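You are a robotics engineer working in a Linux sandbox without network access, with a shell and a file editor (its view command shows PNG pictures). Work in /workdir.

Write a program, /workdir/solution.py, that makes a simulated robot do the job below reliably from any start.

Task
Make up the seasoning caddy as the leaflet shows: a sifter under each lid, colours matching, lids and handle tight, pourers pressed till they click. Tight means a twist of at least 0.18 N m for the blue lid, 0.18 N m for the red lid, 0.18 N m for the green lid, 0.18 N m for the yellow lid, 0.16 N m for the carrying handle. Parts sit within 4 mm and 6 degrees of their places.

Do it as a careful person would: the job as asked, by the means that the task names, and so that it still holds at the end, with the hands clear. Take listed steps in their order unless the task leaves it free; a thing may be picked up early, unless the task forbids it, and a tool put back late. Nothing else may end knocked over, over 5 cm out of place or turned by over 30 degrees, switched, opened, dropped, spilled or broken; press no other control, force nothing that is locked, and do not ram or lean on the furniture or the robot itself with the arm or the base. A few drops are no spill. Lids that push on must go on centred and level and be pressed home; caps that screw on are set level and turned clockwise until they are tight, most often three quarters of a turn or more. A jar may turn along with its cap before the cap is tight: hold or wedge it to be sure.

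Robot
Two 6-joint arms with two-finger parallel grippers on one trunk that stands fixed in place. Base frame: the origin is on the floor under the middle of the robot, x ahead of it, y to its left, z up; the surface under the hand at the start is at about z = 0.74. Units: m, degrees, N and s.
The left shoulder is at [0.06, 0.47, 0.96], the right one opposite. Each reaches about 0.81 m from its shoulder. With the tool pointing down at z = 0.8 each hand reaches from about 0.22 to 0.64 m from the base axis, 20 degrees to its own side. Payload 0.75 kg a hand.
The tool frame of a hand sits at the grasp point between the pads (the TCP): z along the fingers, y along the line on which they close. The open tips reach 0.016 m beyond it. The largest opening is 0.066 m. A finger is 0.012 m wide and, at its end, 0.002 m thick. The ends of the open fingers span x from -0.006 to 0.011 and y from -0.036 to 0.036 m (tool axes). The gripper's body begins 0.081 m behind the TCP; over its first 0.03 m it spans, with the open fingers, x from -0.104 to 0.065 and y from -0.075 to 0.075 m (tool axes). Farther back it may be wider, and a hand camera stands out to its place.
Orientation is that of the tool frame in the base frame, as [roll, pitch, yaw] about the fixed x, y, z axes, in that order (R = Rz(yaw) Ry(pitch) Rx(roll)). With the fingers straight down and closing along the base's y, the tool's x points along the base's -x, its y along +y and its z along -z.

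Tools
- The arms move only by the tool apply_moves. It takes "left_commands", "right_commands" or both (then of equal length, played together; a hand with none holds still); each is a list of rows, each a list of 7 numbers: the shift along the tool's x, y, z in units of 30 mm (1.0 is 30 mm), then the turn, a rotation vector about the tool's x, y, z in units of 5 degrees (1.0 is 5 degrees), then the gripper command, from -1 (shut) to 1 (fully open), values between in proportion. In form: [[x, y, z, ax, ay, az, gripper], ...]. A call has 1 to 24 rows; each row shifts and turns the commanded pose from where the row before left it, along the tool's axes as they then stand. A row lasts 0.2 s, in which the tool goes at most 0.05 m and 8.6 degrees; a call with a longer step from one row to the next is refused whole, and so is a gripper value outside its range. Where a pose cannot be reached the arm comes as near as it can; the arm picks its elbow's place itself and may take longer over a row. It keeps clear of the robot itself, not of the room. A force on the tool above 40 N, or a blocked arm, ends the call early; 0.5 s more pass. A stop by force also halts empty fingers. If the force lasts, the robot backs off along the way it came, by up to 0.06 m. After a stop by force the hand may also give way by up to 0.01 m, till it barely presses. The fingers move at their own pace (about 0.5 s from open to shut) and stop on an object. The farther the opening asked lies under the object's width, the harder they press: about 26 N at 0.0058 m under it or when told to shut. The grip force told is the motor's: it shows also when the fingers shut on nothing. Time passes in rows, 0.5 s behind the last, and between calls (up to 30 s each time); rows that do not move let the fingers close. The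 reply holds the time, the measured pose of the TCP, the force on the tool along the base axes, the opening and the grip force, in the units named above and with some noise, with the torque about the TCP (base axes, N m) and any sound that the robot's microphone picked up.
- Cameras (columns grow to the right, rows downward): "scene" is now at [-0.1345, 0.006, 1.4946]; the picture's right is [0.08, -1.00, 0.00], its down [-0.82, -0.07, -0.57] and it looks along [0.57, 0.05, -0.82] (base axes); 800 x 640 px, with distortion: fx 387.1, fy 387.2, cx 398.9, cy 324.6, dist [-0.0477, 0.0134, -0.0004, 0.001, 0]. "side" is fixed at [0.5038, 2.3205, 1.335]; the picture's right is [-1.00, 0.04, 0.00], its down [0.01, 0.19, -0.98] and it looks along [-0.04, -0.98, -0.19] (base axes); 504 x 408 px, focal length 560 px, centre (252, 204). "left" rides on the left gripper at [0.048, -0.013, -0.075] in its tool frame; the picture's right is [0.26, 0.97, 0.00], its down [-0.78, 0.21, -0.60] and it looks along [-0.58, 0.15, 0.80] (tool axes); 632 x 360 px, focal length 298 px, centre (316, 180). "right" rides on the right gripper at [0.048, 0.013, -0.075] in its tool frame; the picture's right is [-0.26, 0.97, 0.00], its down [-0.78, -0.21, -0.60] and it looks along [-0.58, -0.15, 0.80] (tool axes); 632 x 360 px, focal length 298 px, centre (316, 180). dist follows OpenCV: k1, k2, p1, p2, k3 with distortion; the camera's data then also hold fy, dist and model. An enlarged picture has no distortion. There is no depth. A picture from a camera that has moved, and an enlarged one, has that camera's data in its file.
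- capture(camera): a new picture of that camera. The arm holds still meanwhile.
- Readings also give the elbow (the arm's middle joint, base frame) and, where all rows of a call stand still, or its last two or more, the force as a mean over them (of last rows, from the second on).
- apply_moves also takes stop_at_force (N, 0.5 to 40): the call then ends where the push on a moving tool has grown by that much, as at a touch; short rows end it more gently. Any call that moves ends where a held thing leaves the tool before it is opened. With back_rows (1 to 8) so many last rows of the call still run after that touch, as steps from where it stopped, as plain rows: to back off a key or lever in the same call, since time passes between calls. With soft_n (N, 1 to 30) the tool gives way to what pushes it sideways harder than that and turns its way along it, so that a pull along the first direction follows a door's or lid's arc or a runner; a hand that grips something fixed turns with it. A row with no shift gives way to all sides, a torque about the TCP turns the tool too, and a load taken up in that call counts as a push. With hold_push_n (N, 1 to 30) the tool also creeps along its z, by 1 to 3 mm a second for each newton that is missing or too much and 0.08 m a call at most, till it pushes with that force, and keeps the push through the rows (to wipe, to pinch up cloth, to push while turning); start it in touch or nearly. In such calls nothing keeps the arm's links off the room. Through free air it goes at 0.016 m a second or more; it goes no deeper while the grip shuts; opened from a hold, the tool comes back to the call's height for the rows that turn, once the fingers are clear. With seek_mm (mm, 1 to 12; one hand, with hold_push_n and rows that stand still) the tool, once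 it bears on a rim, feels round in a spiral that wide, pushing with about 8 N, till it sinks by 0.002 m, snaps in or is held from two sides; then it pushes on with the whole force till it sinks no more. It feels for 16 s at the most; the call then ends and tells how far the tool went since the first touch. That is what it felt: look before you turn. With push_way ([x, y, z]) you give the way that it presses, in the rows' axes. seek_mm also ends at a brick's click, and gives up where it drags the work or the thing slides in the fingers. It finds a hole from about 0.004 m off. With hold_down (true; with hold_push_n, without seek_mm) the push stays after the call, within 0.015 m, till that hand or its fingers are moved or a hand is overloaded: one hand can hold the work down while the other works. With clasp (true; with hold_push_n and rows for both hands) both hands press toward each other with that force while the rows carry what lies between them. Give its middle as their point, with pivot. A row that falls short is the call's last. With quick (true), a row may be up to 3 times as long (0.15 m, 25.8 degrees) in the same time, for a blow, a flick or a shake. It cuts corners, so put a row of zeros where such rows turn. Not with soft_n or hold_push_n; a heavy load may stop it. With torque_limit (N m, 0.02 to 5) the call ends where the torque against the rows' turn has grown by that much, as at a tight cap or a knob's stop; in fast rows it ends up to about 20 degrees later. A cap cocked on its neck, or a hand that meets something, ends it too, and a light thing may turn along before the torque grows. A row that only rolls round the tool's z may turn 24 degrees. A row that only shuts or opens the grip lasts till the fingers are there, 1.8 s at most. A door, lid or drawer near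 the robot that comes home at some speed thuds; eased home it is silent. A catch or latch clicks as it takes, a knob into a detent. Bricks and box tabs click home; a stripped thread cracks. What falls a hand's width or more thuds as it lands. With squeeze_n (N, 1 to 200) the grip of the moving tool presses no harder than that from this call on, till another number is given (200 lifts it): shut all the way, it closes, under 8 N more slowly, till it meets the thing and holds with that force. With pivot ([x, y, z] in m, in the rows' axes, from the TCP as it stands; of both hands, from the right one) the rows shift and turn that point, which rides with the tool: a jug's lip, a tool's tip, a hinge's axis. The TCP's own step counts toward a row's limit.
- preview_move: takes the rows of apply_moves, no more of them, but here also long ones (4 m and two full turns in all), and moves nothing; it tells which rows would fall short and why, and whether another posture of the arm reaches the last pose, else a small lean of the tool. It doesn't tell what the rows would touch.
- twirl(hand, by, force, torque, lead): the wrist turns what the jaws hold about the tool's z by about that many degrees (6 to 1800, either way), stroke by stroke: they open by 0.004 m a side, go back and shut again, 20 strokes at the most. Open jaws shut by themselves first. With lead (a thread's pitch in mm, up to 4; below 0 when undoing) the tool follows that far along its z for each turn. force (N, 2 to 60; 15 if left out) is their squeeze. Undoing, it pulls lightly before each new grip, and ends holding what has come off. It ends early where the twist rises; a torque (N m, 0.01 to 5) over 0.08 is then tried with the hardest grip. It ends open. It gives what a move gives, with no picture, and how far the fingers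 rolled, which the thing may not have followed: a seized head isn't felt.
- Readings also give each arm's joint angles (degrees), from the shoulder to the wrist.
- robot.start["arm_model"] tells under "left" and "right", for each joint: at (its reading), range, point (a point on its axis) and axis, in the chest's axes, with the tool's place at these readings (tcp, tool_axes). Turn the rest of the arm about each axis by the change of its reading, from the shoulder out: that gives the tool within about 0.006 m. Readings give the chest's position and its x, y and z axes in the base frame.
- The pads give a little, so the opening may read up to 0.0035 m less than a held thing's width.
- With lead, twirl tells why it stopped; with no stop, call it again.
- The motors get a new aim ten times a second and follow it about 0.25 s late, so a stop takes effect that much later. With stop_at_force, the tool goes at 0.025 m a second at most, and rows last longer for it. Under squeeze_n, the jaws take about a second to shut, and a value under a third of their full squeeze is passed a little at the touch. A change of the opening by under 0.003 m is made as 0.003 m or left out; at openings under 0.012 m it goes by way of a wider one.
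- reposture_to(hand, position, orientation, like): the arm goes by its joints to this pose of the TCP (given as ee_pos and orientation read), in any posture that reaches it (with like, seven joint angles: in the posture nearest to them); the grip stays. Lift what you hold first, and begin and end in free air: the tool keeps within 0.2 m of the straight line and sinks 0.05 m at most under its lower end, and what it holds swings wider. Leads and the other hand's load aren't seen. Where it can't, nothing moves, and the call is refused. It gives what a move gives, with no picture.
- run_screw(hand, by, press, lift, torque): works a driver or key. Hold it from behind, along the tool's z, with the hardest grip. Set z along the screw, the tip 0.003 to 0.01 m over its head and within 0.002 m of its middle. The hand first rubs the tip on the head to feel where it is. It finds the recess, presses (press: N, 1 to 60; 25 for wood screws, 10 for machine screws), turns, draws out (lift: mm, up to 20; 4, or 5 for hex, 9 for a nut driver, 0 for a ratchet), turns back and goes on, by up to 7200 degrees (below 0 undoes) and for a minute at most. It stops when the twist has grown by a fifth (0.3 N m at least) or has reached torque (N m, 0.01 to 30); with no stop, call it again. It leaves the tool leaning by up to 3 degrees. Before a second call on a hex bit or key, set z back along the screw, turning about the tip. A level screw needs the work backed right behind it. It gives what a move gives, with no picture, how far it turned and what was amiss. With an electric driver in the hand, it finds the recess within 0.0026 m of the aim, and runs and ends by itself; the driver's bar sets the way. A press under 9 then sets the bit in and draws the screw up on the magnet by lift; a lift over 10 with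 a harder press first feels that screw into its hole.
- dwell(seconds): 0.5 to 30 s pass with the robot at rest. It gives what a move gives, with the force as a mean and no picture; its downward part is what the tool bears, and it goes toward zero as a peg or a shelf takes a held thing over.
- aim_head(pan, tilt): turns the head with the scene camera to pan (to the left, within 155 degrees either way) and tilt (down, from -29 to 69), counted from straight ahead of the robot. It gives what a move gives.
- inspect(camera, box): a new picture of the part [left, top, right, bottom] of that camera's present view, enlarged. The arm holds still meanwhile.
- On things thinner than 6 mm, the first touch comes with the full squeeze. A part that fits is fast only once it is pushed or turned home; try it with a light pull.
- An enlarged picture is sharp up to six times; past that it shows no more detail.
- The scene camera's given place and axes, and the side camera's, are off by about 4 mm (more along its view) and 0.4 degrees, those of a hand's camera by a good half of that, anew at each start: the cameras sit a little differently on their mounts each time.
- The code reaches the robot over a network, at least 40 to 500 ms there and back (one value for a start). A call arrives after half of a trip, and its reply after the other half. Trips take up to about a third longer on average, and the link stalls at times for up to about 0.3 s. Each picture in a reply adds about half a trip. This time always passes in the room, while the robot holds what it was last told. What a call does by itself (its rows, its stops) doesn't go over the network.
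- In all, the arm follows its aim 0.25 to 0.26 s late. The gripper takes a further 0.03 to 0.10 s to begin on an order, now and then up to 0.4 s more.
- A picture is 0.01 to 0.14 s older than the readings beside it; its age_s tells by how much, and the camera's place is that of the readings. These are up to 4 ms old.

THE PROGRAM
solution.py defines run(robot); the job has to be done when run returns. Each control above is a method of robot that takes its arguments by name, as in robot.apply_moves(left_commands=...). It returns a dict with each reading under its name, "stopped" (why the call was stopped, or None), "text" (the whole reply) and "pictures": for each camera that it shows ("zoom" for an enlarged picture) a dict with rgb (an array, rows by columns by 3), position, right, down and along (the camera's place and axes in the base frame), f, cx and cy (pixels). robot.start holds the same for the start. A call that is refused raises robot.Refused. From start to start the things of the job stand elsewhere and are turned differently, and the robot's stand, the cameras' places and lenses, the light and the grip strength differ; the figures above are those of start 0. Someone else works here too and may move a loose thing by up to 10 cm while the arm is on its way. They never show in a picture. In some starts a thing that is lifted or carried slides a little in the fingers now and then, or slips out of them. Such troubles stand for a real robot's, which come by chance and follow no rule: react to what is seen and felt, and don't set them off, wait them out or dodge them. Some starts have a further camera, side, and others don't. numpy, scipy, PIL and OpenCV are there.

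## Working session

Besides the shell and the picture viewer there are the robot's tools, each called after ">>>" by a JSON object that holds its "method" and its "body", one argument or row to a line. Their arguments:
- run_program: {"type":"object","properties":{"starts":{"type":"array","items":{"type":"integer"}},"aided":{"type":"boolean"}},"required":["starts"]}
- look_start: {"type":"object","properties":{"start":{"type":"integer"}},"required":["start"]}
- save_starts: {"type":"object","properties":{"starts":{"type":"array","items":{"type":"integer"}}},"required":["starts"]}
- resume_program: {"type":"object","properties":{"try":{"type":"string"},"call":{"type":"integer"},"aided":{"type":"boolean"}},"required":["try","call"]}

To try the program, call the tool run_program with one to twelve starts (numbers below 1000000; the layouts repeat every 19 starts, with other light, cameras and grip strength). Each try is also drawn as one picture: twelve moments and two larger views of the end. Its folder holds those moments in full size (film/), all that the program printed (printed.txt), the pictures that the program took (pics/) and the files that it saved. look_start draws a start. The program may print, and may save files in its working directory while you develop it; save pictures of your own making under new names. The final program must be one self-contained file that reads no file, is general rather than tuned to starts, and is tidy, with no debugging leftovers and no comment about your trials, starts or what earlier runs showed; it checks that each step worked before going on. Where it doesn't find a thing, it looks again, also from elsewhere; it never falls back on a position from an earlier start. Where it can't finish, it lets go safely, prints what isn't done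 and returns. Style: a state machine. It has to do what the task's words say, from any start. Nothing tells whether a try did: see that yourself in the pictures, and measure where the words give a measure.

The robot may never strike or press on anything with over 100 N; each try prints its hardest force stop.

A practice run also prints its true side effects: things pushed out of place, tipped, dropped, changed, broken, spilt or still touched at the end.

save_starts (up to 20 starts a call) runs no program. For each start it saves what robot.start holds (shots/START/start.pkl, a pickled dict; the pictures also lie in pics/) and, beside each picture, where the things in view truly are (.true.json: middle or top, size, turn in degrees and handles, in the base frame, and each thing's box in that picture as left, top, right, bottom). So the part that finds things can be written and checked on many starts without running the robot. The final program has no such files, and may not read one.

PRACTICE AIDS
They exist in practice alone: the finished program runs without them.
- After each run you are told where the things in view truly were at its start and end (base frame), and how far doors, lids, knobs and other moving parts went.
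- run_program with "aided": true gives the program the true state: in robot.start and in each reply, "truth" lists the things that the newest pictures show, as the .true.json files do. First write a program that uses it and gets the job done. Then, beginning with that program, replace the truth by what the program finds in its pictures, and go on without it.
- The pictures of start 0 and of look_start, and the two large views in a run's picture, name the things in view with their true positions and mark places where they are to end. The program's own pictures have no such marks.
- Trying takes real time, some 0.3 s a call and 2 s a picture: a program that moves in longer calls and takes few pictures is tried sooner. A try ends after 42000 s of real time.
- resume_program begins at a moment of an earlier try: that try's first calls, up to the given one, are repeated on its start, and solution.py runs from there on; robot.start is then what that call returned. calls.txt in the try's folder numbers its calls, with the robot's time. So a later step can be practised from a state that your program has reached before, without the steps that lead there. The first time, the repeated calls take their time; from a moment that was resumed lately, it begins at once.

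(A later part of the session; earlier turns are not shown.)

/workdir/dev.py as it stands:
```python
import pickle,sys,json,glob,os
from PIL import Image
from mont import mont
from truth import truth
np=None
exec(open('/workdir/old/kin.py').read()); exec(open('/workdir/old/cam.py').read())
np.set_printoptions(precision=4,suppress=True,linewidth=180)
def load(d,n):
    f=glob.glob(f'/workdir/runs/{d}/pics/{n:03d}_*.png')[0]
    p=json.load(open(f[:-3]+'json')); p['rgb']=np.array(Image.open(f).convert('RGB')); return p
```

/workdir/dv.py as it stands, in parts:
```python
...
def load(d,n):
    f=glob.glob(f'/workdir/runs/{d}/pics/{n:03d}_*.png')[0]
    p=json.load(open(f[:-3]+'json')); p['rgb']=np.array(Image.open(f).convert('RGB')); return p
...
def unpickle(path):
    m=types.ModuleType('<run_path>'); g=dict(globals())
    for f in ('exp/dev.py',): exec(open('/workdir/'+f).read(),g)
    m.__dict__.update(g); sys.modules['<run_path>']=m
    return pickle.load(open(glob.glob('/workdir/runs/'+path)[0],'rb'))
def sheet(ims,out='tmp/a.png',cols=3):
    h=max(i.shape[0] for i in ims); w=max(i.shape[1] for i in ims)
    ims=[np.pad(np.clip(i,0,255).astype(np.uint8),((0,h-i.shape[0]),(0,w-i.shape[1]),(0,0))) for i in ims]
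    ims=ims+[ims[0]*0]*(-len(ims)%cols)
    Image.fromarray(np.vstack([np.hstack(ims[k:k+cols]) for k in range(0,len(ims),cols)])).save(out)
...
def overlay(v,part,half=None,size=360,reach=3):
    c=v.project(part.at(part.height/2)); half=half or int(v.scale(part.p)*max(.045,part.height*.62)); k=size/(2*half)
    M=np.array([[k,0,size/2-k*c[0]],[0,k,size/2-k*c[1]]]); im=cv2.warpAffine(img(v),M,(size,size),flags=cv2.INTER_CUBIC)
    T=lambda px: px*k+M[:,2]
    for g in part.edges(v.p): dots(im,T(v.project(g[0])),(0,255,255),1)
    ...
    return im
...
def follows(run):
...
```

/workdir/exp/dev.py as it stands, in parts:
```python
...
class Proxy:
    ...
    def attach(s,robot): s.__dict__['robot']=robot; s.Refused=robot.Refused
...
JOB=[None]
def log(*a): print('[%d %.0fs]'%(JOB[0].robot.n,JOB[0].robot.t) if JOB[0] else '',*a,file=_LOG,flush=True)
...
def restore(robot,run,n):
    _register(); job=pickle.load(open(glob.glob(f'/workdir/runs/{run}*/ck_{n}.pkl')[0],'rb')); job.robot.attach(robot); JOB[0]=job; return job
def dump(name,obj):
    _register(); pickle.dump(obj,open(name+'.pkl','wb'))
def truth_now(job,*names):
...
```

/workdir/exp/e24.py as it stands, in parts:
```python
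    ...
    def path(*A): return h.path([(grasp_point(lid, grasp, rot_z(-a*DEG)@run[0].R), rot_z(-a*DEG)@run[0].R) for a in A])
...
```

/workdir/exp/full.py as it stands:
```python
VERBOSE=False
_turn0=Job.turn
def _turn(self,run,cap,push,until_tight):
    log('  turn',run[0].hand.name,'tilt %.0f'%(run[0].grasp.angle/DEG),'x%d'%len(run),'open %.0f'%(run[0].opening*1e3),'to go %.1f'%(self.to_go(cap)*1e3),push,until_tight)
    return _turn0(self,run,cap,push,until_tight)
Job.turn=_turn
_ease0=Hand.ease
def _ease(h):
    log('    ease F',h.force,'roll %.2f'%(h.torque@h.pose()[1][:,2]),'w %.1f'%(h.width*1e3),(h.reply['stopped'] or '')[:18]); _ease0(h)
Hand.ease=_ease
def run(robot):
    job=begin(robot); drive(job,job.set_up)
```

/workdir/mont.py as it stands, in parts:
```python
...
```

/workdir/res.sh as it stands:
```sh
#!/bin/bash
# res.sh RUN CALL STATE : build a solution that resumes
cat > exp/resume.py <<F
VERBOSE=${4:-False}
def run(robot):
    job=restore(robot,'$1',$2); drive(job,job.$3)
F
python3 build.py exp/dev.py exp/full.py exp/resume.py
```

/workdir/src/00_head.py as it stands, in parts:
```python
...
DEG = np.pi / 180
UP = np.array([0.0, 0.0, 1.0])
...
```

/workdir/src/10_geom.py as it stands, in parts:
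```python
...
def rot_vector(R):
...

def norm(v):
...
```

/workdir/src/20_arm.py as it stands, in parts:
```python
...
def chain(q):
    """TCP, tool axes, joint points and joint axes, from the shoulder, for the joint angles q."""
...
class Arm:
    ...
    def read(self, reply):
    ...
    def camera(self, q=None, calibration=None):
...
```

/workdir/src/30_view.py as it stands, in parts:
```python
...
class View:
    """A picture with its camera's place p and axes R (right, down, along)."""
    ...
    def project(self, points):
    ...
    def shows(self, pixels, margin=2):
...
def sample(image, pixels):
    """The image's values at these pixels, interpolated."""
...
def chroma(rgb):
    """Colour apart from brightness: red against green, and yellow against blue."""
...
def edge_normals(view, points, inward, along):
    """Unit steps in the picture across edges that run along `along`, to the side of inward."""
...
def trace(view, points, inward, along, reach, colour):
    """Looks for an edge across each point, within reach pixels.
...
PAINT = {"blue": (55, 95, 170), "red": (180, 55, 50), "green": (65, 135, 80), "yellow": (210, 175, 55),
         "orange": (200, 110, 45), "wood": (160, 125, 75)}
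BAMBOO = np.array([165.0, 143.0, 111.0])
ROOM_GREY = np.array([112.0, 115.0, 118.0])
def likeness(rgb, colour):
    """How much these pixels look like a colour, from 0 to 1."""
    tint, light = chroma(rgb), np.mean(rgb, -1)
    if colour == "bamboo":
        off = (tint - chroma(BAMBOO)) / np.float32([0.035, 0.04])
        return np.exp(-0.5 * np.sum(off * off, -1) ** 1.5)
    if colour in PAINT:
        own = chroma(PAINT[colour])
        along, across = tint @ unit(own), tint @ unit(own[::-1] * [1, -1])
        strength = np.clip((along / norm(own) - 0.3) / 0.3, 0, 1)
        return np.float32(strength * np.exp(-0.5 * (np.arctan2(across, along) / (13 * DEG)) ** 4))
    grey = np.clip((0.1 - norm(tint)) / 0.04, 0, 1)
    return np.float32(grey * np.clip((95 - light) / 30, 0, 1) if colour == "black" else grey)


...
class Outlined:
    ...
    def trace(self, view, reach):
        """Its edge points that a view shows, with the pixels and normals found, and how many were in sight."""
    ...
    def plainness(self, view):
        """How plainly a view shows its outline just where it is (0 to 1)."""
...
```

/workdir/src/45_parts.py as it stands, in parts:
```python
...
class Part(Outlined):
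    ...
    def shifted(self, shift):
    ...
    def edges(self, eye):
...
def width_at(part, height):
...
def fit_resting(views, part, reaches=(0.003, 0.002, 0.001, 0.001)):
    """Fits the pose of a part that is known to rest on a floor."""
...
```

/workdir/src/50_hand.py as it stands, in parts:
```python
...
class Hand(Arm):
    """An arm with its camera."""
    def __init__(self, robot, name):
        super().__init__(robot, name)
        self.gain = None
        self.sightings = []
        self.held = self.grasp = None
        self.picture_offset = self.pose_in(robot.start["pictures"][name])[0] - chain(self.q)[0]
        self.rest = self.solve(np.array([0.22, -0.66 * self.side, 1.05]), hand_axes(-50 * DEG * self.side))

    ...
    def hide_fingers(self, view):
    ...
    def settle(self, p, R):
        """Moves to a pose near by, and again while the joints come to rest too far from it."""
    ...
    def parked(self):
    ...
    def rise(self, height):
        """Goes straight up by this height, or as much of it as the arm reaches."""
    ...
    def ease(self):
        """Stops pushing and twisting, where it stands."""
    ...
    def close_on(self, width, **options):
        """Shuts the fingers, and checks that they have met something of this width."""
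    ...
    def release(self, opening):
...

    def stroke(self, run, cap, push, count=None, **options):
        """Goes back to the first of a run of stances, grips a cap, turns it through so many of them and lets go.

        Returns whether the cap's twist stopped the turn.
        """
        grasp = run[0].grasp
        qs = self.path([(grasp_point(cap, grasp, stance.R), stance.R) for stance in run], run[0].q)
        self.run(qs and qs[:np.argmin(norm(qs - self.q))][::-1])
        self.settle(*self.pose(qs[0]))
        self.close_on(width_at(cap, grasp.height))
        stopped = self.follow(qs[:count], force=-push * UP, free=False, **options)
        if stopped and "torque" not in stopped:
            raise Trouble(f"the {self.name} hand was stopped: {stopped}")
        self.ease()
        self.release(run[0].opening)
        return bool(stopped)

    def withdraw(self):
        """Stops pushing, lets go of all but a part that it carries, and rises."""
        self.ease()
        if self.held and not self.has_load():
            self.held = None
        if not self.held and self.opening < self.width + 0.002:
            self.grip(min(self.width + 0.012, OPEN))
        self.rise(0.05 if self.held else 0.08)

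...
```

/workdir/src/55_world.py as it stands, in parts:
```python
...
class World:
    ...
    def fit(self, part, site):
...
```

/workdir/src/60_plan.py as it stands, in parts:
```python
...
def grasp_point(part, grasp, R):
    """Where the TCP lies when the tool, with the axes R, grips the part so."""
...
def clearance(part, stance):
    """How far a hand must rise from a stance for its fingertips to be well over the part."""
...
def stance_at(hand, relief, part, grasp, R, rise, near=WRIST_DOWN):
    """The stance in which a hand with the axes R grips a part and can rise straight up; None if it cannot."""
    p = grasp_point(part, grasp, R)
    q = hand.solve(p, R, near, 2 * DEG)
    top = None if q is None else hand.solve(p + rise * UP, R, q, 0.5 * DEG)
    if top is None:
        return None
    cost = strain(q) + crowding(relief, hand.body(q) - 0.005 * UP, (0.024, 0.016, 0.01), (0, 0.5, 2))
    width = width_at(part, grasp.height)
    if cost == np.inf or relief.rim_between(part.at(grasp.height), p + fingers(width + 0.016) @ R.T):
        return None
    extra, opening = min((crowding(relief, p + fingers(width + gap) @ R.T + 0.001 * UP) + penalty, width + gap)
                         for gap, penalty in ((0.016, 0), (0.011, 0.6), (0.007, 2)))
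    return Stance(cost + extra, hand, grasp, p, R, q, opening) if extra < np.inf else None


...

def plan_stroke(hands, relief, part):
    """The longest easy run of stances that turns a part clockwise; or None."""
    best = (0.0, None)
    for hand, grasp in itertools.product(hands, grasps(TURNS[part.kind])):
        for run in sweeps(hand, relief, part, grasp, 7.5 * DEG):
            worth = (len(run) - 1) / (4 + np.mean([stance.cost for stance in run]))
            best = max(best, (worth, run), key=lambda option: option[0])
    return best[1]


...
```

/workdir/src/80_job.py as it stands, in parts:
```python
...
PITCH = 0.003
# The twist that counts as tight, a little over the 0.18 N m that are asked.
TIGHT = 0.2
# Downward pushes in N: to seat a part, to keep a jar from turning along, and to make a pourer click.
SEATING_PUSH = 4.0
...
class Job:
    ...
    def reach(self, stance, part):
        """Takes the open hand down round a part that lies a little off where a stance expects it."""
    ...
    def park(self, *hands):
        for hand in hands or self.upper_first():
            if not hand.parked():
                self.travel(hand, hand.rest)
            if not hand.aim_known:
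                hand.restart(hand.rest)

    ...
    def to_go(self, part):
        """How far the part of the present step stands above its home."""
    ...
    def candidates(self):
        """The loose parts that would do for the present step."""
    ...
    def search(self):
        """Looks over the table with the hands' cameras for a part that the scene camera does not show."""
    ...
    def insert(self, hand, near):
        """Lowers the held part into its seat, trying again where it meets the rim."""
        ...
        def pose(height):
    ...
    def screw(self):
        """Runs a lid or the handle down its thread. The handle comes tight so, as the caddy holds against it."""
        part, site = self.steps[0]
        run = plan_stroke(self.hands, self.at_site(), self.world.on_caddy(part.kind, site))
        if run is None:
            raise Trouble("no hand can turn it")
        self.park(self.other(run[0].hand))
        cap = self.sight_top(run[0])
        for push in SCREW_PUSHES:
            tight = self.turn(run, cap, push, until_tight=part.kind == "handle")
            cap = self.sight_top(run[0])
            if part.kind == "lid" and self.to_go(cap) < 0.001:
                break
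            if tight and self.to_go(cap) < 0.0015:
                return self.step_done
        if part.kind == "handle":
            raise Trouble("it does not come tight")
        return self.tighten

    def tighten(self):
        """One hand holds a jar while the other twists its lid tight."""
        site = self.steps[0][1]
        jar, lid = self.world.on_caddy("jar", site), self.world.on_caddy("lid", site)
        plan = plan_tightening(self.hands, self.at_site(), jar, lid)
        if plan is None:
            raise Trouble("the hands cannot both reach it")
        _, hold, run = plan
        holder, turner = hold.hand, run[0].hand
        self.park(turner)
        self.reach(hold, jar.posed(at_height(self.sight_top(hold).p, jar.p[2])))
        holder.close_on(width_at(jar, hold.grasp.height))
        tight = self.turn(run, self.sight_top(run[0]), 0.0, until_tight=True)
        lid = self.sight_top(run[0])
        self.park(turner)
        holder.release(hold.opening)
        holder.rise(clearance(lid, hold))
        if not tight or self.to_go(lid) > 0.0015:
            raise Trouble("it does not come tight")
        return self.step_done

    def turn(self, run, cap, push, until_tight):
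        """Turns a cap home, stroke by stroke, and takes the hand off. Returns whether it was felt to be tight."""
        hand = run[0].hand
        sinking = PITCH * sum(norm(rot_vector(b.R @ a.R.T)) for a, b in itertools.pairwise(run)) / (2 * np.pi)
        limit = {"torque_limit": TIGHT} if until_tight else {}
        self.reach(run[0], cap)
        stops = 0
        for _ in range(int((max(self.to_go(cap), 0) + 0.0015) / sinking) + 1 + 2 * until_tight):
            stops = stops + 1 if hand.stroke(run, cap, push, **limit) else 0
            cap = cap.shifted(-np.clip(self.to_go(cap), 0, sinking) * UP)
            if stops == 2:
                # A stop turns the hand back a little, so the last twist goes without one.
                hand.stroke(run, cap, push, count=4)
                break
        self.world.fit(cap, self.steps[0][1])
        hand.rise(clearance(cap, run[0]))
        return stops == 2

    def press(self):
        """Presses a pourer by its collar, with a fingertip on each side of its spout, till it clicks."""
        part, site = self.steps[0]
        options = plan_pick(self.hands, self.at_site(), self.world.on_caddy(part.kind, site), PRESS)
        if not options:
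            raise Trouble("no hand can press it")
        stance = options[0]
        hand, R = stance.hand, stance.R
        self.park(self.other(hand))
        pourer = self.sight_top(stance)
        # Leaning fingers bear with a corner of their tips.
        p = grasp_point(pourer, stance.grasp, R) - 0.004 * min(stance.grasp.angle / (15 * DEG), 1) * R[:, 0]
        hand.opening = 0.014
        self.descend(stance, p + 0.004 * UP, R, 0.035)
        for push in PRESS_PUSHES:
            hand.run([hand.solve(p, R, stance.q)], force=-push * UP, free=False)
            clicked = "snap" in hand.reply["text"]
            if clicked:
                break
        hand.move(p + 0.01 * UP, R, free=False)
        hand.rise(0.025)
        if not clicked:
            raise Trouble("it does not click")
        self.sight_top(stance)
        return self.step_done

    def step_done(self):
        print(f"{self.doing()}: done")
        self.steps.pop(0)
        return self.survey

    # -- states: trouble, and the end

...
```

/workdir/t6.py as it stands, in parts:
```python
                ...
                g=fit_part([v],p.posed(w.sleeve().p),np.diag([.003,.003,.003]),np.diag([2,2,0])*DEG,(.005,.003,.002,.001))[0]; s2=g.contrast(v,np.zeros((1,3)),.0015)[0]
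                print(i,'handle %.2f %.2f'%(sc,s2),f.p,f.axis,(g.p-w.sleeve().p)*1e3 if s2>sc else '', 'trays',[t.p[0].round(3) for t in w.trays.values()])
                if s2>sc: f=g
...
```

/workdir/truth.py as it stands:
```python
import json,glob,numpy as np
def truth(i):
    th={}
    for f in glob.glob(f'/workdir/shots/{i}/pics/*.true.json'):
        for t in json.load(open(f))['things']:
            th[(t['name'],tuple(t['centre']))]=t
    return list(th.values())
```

View /workdir/tmp/a.png

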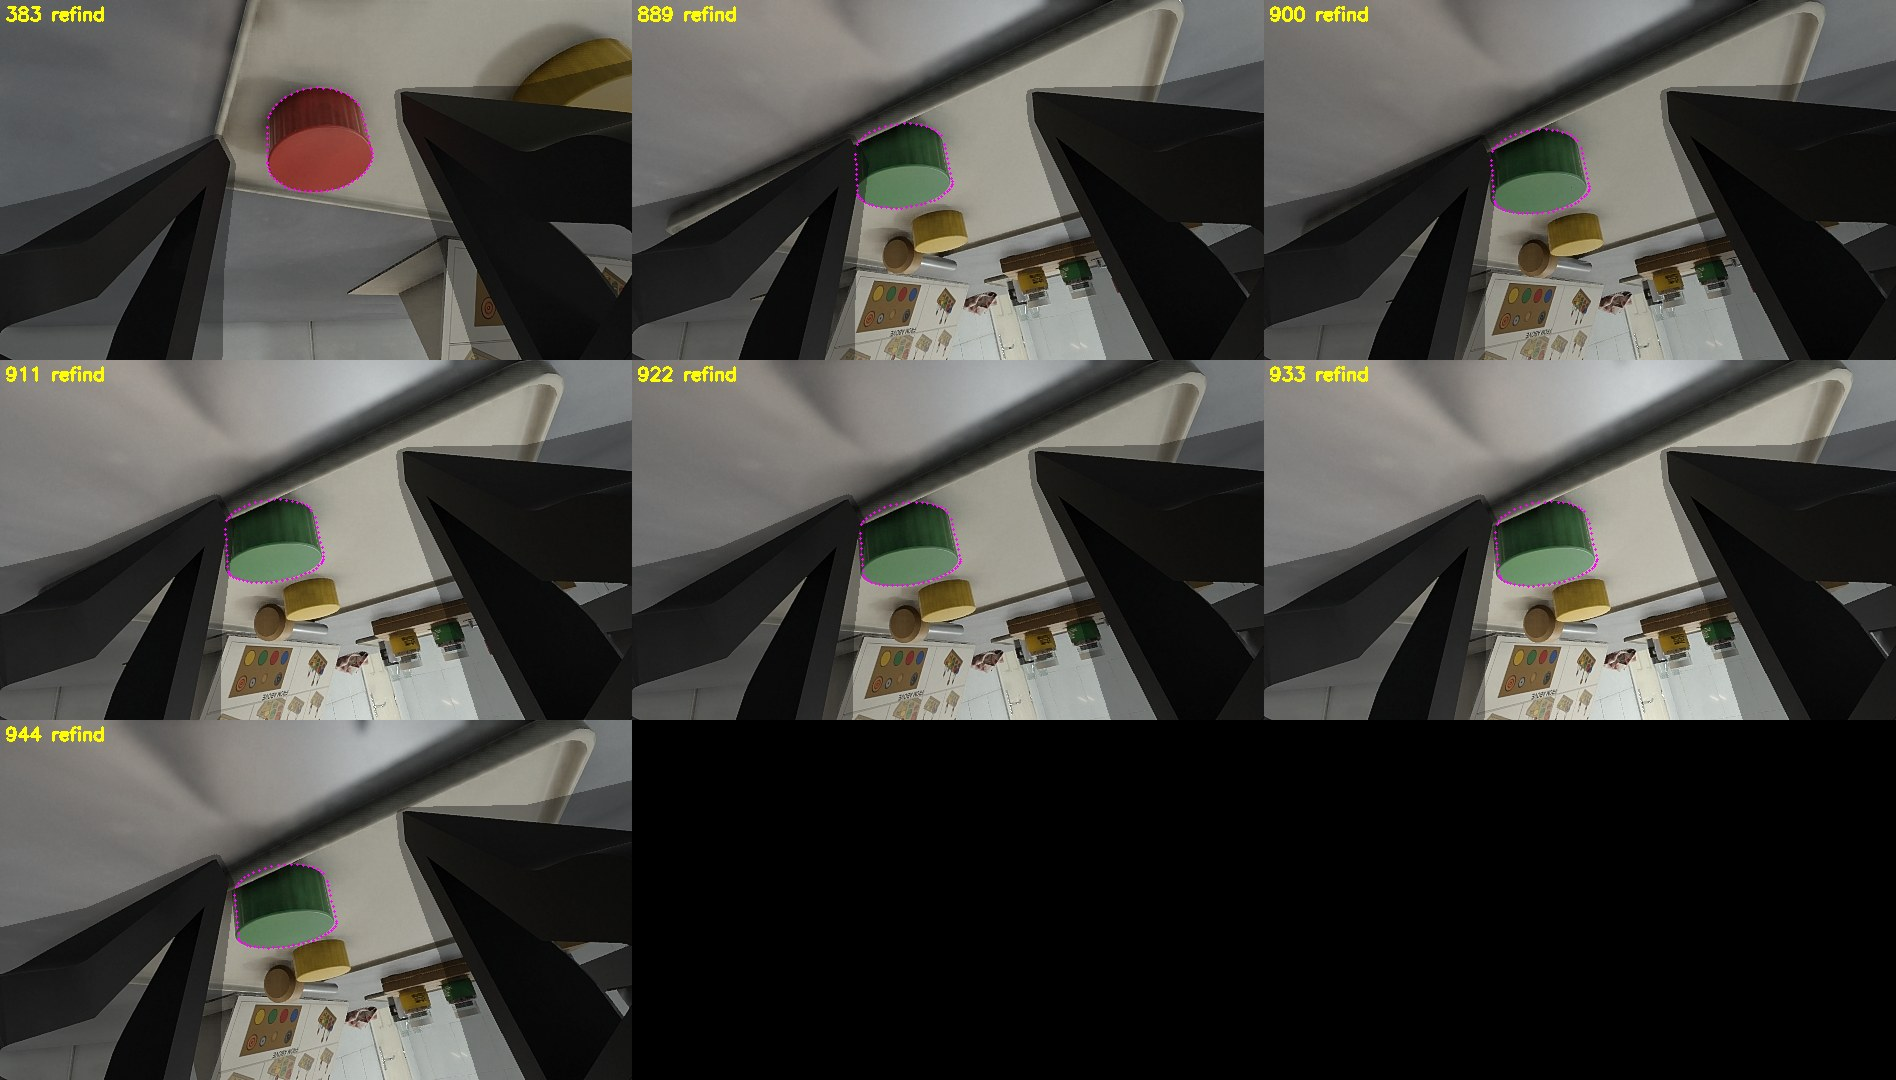

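```bash
cd /workdir && cat > t9.py <<'E'
from dv import *
for run in ('032','034','037','030'):
    out={}
    for l in follows(run):
        if l['free'] and len(l['qs'])>1 and not l['stop']:
            d=(l['qs'][-1]-l['qs'][-2])[5]/DEG
            if abs(d)>1: out.setdefault((l['hand'],int(np.sign(d))),[]).append((round(float(l['T']@chain(l['q'])[1][:,2]),2),round(abs(d))))
    for k,v in sorted(out.items()): print(run,k,len(v),np.percentile([a for a,b in v],[0,10,25,50,75,90,100]).round(2))
E
python3 t9.py; sed -n 1,60p src/30_view.py | grep -n "def chroma" -A8; grep -n "def chroma" -A8 src/30_view.py
```

```text
032 ('right', -1) 1 [-0. -0. -0. -0. -0. -0. -0.]
032 ('right', 1) 2 [-0.07 -0.07 -0.06 -0.06 -0.05 -0.04 -0.04]
034 ('left', -1) 6 [0.07 0.08 0.1  0.12 0.14 0.16 0.17]
034 ('left', 1) 2 [-0.11 -0.11 -0.11 -0.11 -0.1  -0.1  -0.1 ]
034 ('right', -1) 1 [0.1 0.1 0.1 0.1 0.1 0.1 0.1]
034 ('right', 1) 3 [-0.09 -0.09 -0.08 -0.07 -0.06 -0.05 -0.05]
037 ('left', -1) 49 [-0.05  0.02  0.05  0.07  0.09  0.14  0.2 ]
037 ('left', 1) 17 [-0.14 -0.12 -0.05 -0.02  0.    0.    0.05]
037 ('right', -1) 22 [0.02 0.02 0.03 0.04 0.06 0.07 0.12]
037 ('right', 1) 22 [-0.13 -0.11 -0.09 -0.06 -0.04 -0.03 -0.02]
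030 ('left', -1) 2 [0.05 0.06 0.07 0.1  0.12 0.13 0.14]
89:def chroma(rgb):
90-    """Colour apart from brightness: red against green, and yellow against blue."""
91-    r, g, b = np.moveaxis(np.asarray(rgb, np.float32), -1, 0)
92-    total = r + g + b + 30
93-    return np.stack([(r - g) / total, (0.5 * (r + g) - b) / total], -1)
94-
95-
96-def level_grid(low, high, z, cell):
97-    """Points of a level rectangle, x down its rows and y along them."""
```

```bash
cd /workdir && ls runs/037_start7/pics | head -3; ls runs/037_start7/pics/*.png | wc -l; sed -n 1,58p src/30_view.py; cat >> dv.py <<'E'
def hand_view(run,ck,hand,png):
    """the view of a hand at a checkpoint, from a saved picture"""
    job=unpickle(f'{run}*/ck_{ck}.pkl'); h=[h for h in job.hands if h.name==hand][0]
    f=glob.glob(f'/workdir/runs/{run}*/pics/{png}')[0]; p=json.load(open(f[:-3]+'json')); p['rgb']=np.array(Image.open(f).convert('RGB'))
    v=View(p,h.camera(),h.gain); h.hide_fingers(v); return job,h,v
E
ls runs/037_start7/pics/*right.png | tail -7
```

```text
1006_zoom.json
1006_zoom.png
1007_zoom.json
49
# ---------------------------------------------------------------- pictures

class View:
    """A picture with its camera's place p and axes R (right, down, along)."""

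    def __init__(self, picture, pose=None, gain=(1, 1, 1)):
        self.raw = np.asarray(picture["rgb"])
        self.rgb = self.raw.astype(np.float32) * np.float32(gain)
        self.size = np.array(self.raw.shape[1::-1])
        self.focal = np.array([picture["f"], picture.get("fy", picture["f"])], float)
        self.centre = np.array([picture["cx"], picture["cy"]], float) - 0.5
        self.dist = picture.get("dist")
        u, _, vt = np.linalg.svd(np.array([picture["right"], picture["down"], picture["along"]], float).T)
        self.p, self.R = pose or (np.array(picture["position"], float), u @ vt)
        self.hidden = np.zeros(self.raw.shape[:2], np.float32)

    def moved(self, x, about):
        """The same picture, its camera turned by x[:3] about a point and shifted by x[3:]."""
        view, turn = copy.copy(self), rot(x[:3])
        view.p, view.R = about + turn @ (self.p - about) + x[3:], turn @ self.R
        return view

    def project(self, points):
        d = (np.asarray(points, float) - self.p) @ self.R
        n = d[..., :2] / np.maximum(d[..., 2:], 1e-3)
        if self.dist is not None:
            k1, k2, p1, p2, k3 = self.dist
            x, y = n[..., 0], n[..., 1]
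            r2 = np.minimum(x * x + y * y, 4.0)
            g = 1 + r2 * (k1 + r2 * (k2 + r2 * k3))
            n = np.stack([x * g + 2 * p1 * x * y + p2 * (r2 + 2 * x * x),
                          y * g + 2 * p2 * x * y + p1 * (r2 + 2 * y * y)], -1)
        return n * self.focal + self.centre

    def ray(self, pixels):
        n = (np.asarray(pixels, float) - self.centre) / self.focal
        if self.dist is not None:
            n = cv2.undistortPoints(n.reshape(-1, 1, 2), np.eye(3), np.array(self.dist, float)).reshape(n.shape)
        return np.concatenate([n, np.ones_like(n[..., :1])], -1) @ self.R.T

    def on_level(self, pixels, z):
        """The points at height z that these pixels show."""
        d = self.ray(pixels)
        return self.p + d * ((z - self.p[2]) / d[..., 2])[..., None]

    def scale(self, point):
        """Pixels to the metre at this point."""
        return self.focal[0] / max((point - self.p) @ self.R[:, 2], 0.02)

    def shows(self, pixels, margin=2):
        inside = np.all((pixels > margin) & (pixels < self.size - 1 - margin), -1)
        return inside & (sample(self.hidden, pixels) < 0.01)

    def without(self, parts):
        """The same view with these parts, and what lies behind them, marked as unseen."""
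        view = copy.copy(self)
        view.hidden = self.hidden.copy()
        for part in parts:
runs/037_start7/pics/712_right.png
runs/037_start7/pics/903_right.png
runs/037_start7/pics/954_right.png
runs/037_start7/pics/965_right.png
runs/037_start7/pics/976_right.png
runs/037_start7/pics/987_right.png
runs/037_start7/pics/999_right.png
```

```bash
cd /workdir && cat > t9.py <<'E'
from dv import *
job,h,v=hand_view('037',889,'right','903_right.png') if 0 else hand_view('037',889,'right',sorted(os.path.basename(f) for f in glob.glob('runs/037_start7/pics/???_right.png'))[-6])
w=job.world; part=job.candidates()[0]
near=search(v,[part],.009,.0015)[0]; f=fit_resting([v],near)[0]; print(f.p-part.p,f.plainness(v),h.gain)
pts,inw,al,col=f.edges(v.p)[0]; px=v.project(pts); n=edge_normals(v,pts,inw,al)*2.5
I,O=sample(v.rgb,px+n),sample(v.rgb,px-n)
for k in range(0,len(pts),4): print(px[k].round(),I[k].round(),O[k].round(),chroma(I[k]).round(2),'%.2f %.2f'%(likeness(I[k],'green'),likeness(O[k],'green')),v.shows(px[k]))
print(chroma(PAINT['green']))
sheet([overlay(v,f,size=600)],cols=1)
E
python3 t9.py
```

```text
[ 0.01 -0.    0.  ] 0.0873015873015873 [1.2  1.2  1.17]
[247. 126.] [185. 186. 179.] [165. 167. 162.] [-0.    0.01] 0.00 0.00 True
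[223. 131.] [139. 140. 134.] [137. 139. 134.] [-0.    0.01] 0.00 0.00 True
[207. 142.] [31. 29. 24.] [125. 122. 113.] [0.02 0.06] 0.00 0.00 False
[285. 134.] [177. 186. 179.] [196. 200. 192.] [-0.01  0.  ] 0.00 0.00 True
[266. 127.] [150.  99.  92.] [112.  69.  48.] [0.14 0.09] 0.00 0.00 True
[204. 198.] [66. 66. 65.] [0. 0. 1.] [-0.    0.01] 0.00 0.00 False
[215. 206.] [65. 66. 64.] [65. 65. 64.] [-0.    0.01] 0.00 0.00 False
[232. 210.] [193. 198. 195.] [194. 199. 196.] [-0.01  0.  ] 0.00 0.00 True
[253. 210.] [196. 203. 198.] [196. 203. 199.] [-0.01  0.  ] 0.00 0.00 True
[273. 206.] [200. 207. 202.] [201. 207. 203.] [-0.01  0.  ] 0.00 0.00 True
[289. 199.] [205. 211. 207.] [202. 208. 204.] [-0.01  0.  ] 0.00 0.00 True
[299. 190.] [207. 214. 209.] [207. 214. 210.] [-0.01  0.  ] 0.00 0.00 True
[203. 159.] [59. 60. 58.] [60. 62. 58.] [-0.    0.01] 0.00 0.00 False
[203. 181.] [61. 62. 60.] [62. 62. 60.] [-0.01  0.01] 0.00 0.00 False
[295. 152.] [200. 207. 203.] [197. 203. 198.] [-0.01  0.  ] 0.00 0.00 True
[298. 172.] [204. 210. 206.] [205. 212. 207.] [-0.01  0.  ] 0.00 0.00 True
[-0.23  0.06]
```

View /workdir/tmp/a.png

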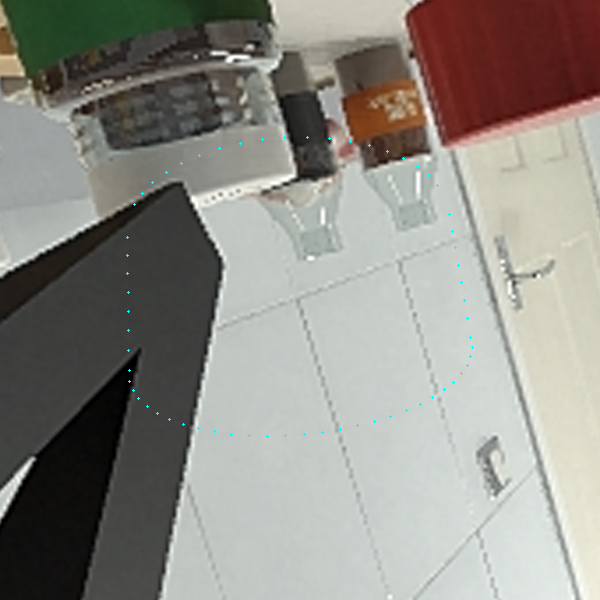

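```bash
cd /workdir && sed -i 's/\[-6\])/[-5])/' t9.py && python3 t9.py
```

```text
[ 0. -0. -0.] 0.3483702341715495 [1.2  1.2  1.17]
[263. 123.] [103. 102.  92.] [77. 77. 68.] [0.   0.03] 0.00 0.00 True
[240. 129.] [77. 76. 68.] [60. 60. 54.] [0.   0.03] 0.00 0.00 True
[224. 140.] [141. 139. 126.] [66. 65. 57.] [0.01 0.03] 0.00 0.00 False
[301. 130.] [31. 54. 31.] [120. 119. 110.] [-0.15  0.08] 0.81 0.00 True
[281. 123.] [20. 36. 21.] [76. 76. 67.] [-0.14  0.07] 0.90 0.00 True
[223. 195.] [ 94. 127.  91.] [41. 43. 39.] [-0.1   0.06] 0.29 0.00 False
[234. 203.] [ 92. 127.  90.] [167. 164. 151.] [-0.11  0.06] 0.43 0.00 True
[251. 207.] [ 94. 131.  94.] [162. 158. 144.] [-0.11  0.05] 0.55 0.00 True
[271. 207.] [ 96. 132.  97.] [138. 133. 118.] [-0.1   0.05] 0.47 0.00 True
[291. 203.] [100. 135. 102.] [135. 131. 117.] [-0.09  0.04] 0.42 0.00 True
[307. 195.] [104. 135. 105.] [161. 158. 145.] [-0.09  0.04] 0.29 0.00 True
[316. 186.] [106. 135. 107.] [163. 160. 147.] [-0.08  0.04] 0.16 0.00 True
[221. 158.] [42. 42. 39.] [40. 41. 38.] [-0.    0.02] 0.00 0.00 False
[221. 179.] [39. 40. 38.] [41. 43. 41.] [-0.    0.01] 0.00 0.00 False
[311. 148.] [68. 86. 62.] [143. 142. 130.] [-0.07  0.06] 0.00 0.00 True
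[315. 168.] [76. 94. 68.] [159. 157. 144.] [-0.06  0.06] 0.00 0.00 True
[-0.23  0.06]
```

```bash
cd /workdir && python3 - <<'E'
p='src/50_hand.py'; s=open(p).read()
i=s.index('    def stroke(self'); j=s.index('    def withdraw')
s=s[:i]+'''    def twist(self):
        """The clockwise torque that the wrist's roll puts on an upright axis, the joint's friction included."""
        axis = self.pose()[1][:, 2]
        return self.torque @ axis / axis[2]

    def stroke(self, run, cap, push, limit):
        """Goes back to the first of a run of stances, grips a cap, turns it through them and lets go.

        It turns by some 20 degrees at a time, till the twist has twice been over the limit. Returns how often it was.
        """
        grasp = run[0].grasp
        qs = self.path([(grasp_point(cap, grasp, stance.R), stance.R) for stance in run], run[0].q)
        self.run(qs and qs[:np.argmin(norm(qs - self.q))][::-1])
        self.settle(*self.pose(qs[0]))
        self.close_on(width_at(cap, grasp.height))
        over = 0
        for rows in np.array_split(qs[1:], max(1, round(swept(run) / (20 * DEG)))):
            self.run(list(rows), force=-push * UP, free=False)
            over += self.twist() > limit
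            if over == 2:
                break
        self.ease()
        self.release(run[0].opening)
        return over

'''+s[j:]
s=s.replace("        self.held = self.grasp = None\n","        self.held = self.grasp = None\n        self.mishaps = []\n")
open(p,'w').write(s)

p='src/60_plan.py'; s=open(p).read()
s=s.replace('''def plan_stroke(''','''def swept(run):
    """The angle through which a run of stances turns."""
    return sum(norm(rot_vector(b.R @ a.R.T)) for a, b in itertools.pairwise(run))


def plan_stroke(''')
s=s.replace('''    width = width_at(part, grasp.height)
    if cost == np.inf or''','''    cost += 3 * sum(np.trace(R @ axes.T) > 1 + 2 * np.cos(30 * DEG) for axes in hand.mishaps)
    width = width_at(part, grasp.height)
    if cost == np.inf or''')
open(p,'w').write(s)

p='src/80_job.py'; s=open(p).read()
i=s.index('    def turn(self'); j=s.index('    def press(self')
s=s[:i]+'''    def turn(self, run, cap, push):
        """Turns a cap home, stroke by stroke, and takes the hand off. Returns whether it was felt to be tight."""
        hand = run[0].hand
        self.reach(run[0], cap)
        hand.run(hand.path([(grasp_point(cap, stance.grasp, stance.R), stance.R) for stance in run[1:5]]))
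        limit = max(hand.twist(), LEAST_IDLE_TWIST) + TIGHT
        sinking, over = PITCH * swept(run) / (2 * np.pi), 0
        for _ in np.arange(0, max(self.to_go(cap), 0) + 0.0015, sinking):
            over += hand.stroke(run, cap, push, limit)
            cap = cap.shifted(-np.clip(self.to_go(cap), 0, sinking) * UP)
            if over >= 2:
                break
        self.world.fit(cap, self.steps[0][1])
        hand.rise(clearance(cap, run[0]))
        return over >= 2

'''+s[j:]
s=s.replace(', until_tight=part.kind == "handle")',')').replace(', 0.0, until_tight=True)',', 0.0)')
s=s.replace('''            if part.kind == "lid" and self.to_go(cap) < 0.001:
                break
            if tight and self.to_go(cap) < 0.0015:''','''            if part.kind == "lid" and self.to_go(cap) < 0.0018:
                break
            if tight and self.to_go(cap) < 0.0025:''')
s=s.replace("if not tight or self.to_go(lid) > 0.0015:","if not tight or self.to_go(lid) > 0.0025:")
s=s.replace('''# The twist that counts as tight, a little over the 0.18 N m that are asked.
TIGHT = 0.2
''','''# In N m: the twist that counts as tight, and what at least is allowed for the friction in the wrist.
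TIGHT, LEAST_IDLE_TWIST = 0.18, 0.15
''')
s=s.replace('''        self.steps.pop(0)
''','''        self.steps.pop(0)
        for hand in self.hands:
            hand.mishaps.clear()
''')
s=s.replace('''            if not hand.parked():
                hand.withdraw()''','''            if not hand.parked():
                hand.mishaps.append(hand.pose()[1])
                hand.withdraw()''')
open(p,'w').write(s)

p='src/30_view.py'; s=open(p).read()
s=s.replace("        strength = np.clip((along / norm(own) - 0.3) / 0.3, 0, 1)\n","        strength = np.clip(along / FAINTEST[colour] - 1, 0, 1)\n")
s=s.replace('''BAMBOO = np''','''# The faintest tint that is taken for each paint: the warm ones must stand out from the bamboo.
FAINTEST = {"blue": 0.07, "red": 0.08, "green": 0.04, "yellow": 0.09, "orange": 0.11, "wood": 0.06}
BAMBOO = np''')
open(p,'w').write(s)
s=open('exp/full.py').read()
s=s.replace("push,until_tight","push").replace("log('    ease F',h.force,'roll %.2f'%(h.torque@h.pose()[1][:,2]),'w %.1f'%(h.width*1e3),(h.reply['stopped'] or '')[:18]); _ease0(h)","log('    ease Fz',h.force[2],'twists',np.array(TW)); TW.clear(); _ease0(h)")
s+='''TW=[]; _twist0=Hand.twist
def _twist(h): TW.append(_twist0(h)); return TW[-1]
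Hand.twist=_twist
'''
open('exp/full.py','w').write(s)
s=open('exp/dev.py').read()
s=s.replace("job.robot.attach(robot); JOB[0]=job; return job","job.robot.attach(robot); JOB[0]=job\n    for h in job.hands: h.__dict__.setdefault('mishaps',[])\n    return job")
open('exp/dev.py','w').write(s)
E
python3 - <<'E'
import sys; sys.path.insert(0,'/workdir')
from dv import *
print({c:round(float(norm(chroma(PAINT[c]))*.3),3) for c in PAINT})
E
python3 t9.py | head -1; ./res.sh 037_start7 886 fetch
```

```text
{'blue': 0.088, 'red': 0.135, 'green': 0.07, 'yellow': 0.091, 'orange': 0.111, 'wood': 0.058}
[ 0. -0. -0.] 0.5521305629185268 [1.2  1.2  1.17]
```

>>> {"method": "resume_program", "body": {
  "try": "037_start7",
  "call": 886
}}

```text
start 7: the program ran to its end; ended at 2334 s after 492 calls; force stops 1, the hardest at 40 N; side effects: none; picture: runs/038_start7/film.png
truly, at the start (base frame, m): bamboo caddy middle [0.496, 0.026, 0.761], turned 75.0 degrees; salt jar middle [0.535, 0.276, 0.779], turned -168.0 degrees; sifter middle [0.343, -0.161, 0.745], turned -121.0 degrees; chilli jar middle [0.448, 0.425, 0.779], turned -90.0 degrees; sifter middle [0.422, -0.295, 0.749], turned 136.0 degrees; pepper jar middle [0.457, 0.335, 0.779], turned 171.0 degrees; sifter middle [0.645, -0.308, 0.749], turned -98.0 degrees; cumin jar middle [0.538, 0.425, 0.779], turned -90.0 degrees; sifter middle [0.481, -0.249, 0.749], turned -89.0 degrees; soy cruet middle [0.628, 0.34, 0.796], turned -90.0 degrees; vinegar cruet middle [0.608, 0.418, 0.796], turned -142.0 degrees; toothpick holder middle [0.604, 0.274, 0.774], turned -71.0 degrees; blue lid middle [0.538, -0.215, 0.755], turned -90.0 degrees; red lid middle [0.623, -0.385, 0.755], turned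 -90.0 degrees; green lid middle [0.525, -0.401, 0.755], turned 106.0 degrees; yellow lid middle [0.56, -0.284, 0.755], turned 12.0 degrees
truly, at the end (base frame, m): bamboo caddy middle [0.432, 0.081, 0.761], turned -4.0 degrees; salt jar middle [0.322, 0.051, 0.787], turned -123.0 degrees; sifter middle [0.394, 0.046, 0.821], turned 90.0 degrees; chilli jar middle [0.395, 0.046, 0.787], turned 69.0 degrees; sifter middle [0.539, 0.036, 0.821], turned 37.0 degrees; pepper jar middle [0.465, 0.041, 0.787], turned -12.0 degrees; sifter middle [0.465, 0.041, 0.821], turned 174.0 degrees; cumin jar middle [0.539, 0.035, 0.787], turned -91.0 degrees; soy cruet middle [0.628, 0.34, 0.796], turned -90.0 degrees; vinegar cruet middle [0.608, 0.418, 0.796], turned -142.0 degrees; toothpick holder middle [0.604, 0.274, 0.774], turned -71.0 degrees; blue lid middle [0.322, 0.051, 0.818], turned -9.0 degrees; red lid middle [0.395, 0.046, 0.818], turned 120.0 degrees; green lid middle [0.465, 0.041, 0.818], turned 20.0 degrees; yellow lid middle [0.539, 0.035, 0.818], turned 73.0 degrees; black pourer middle [0.343, 0.244, 0.753], turned -8.0 degrees
green lid: the right hand was stopped: stopped in row 4 (right hand): the force on the tool passed its limit at 40 N (the readings are from after the stop); the commanded pose is now the measured one
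green lid: the right camera does not make out the caddy
green lid: it does not come tight
green lid: done
yellow lid: done
The caddy is made up.
```

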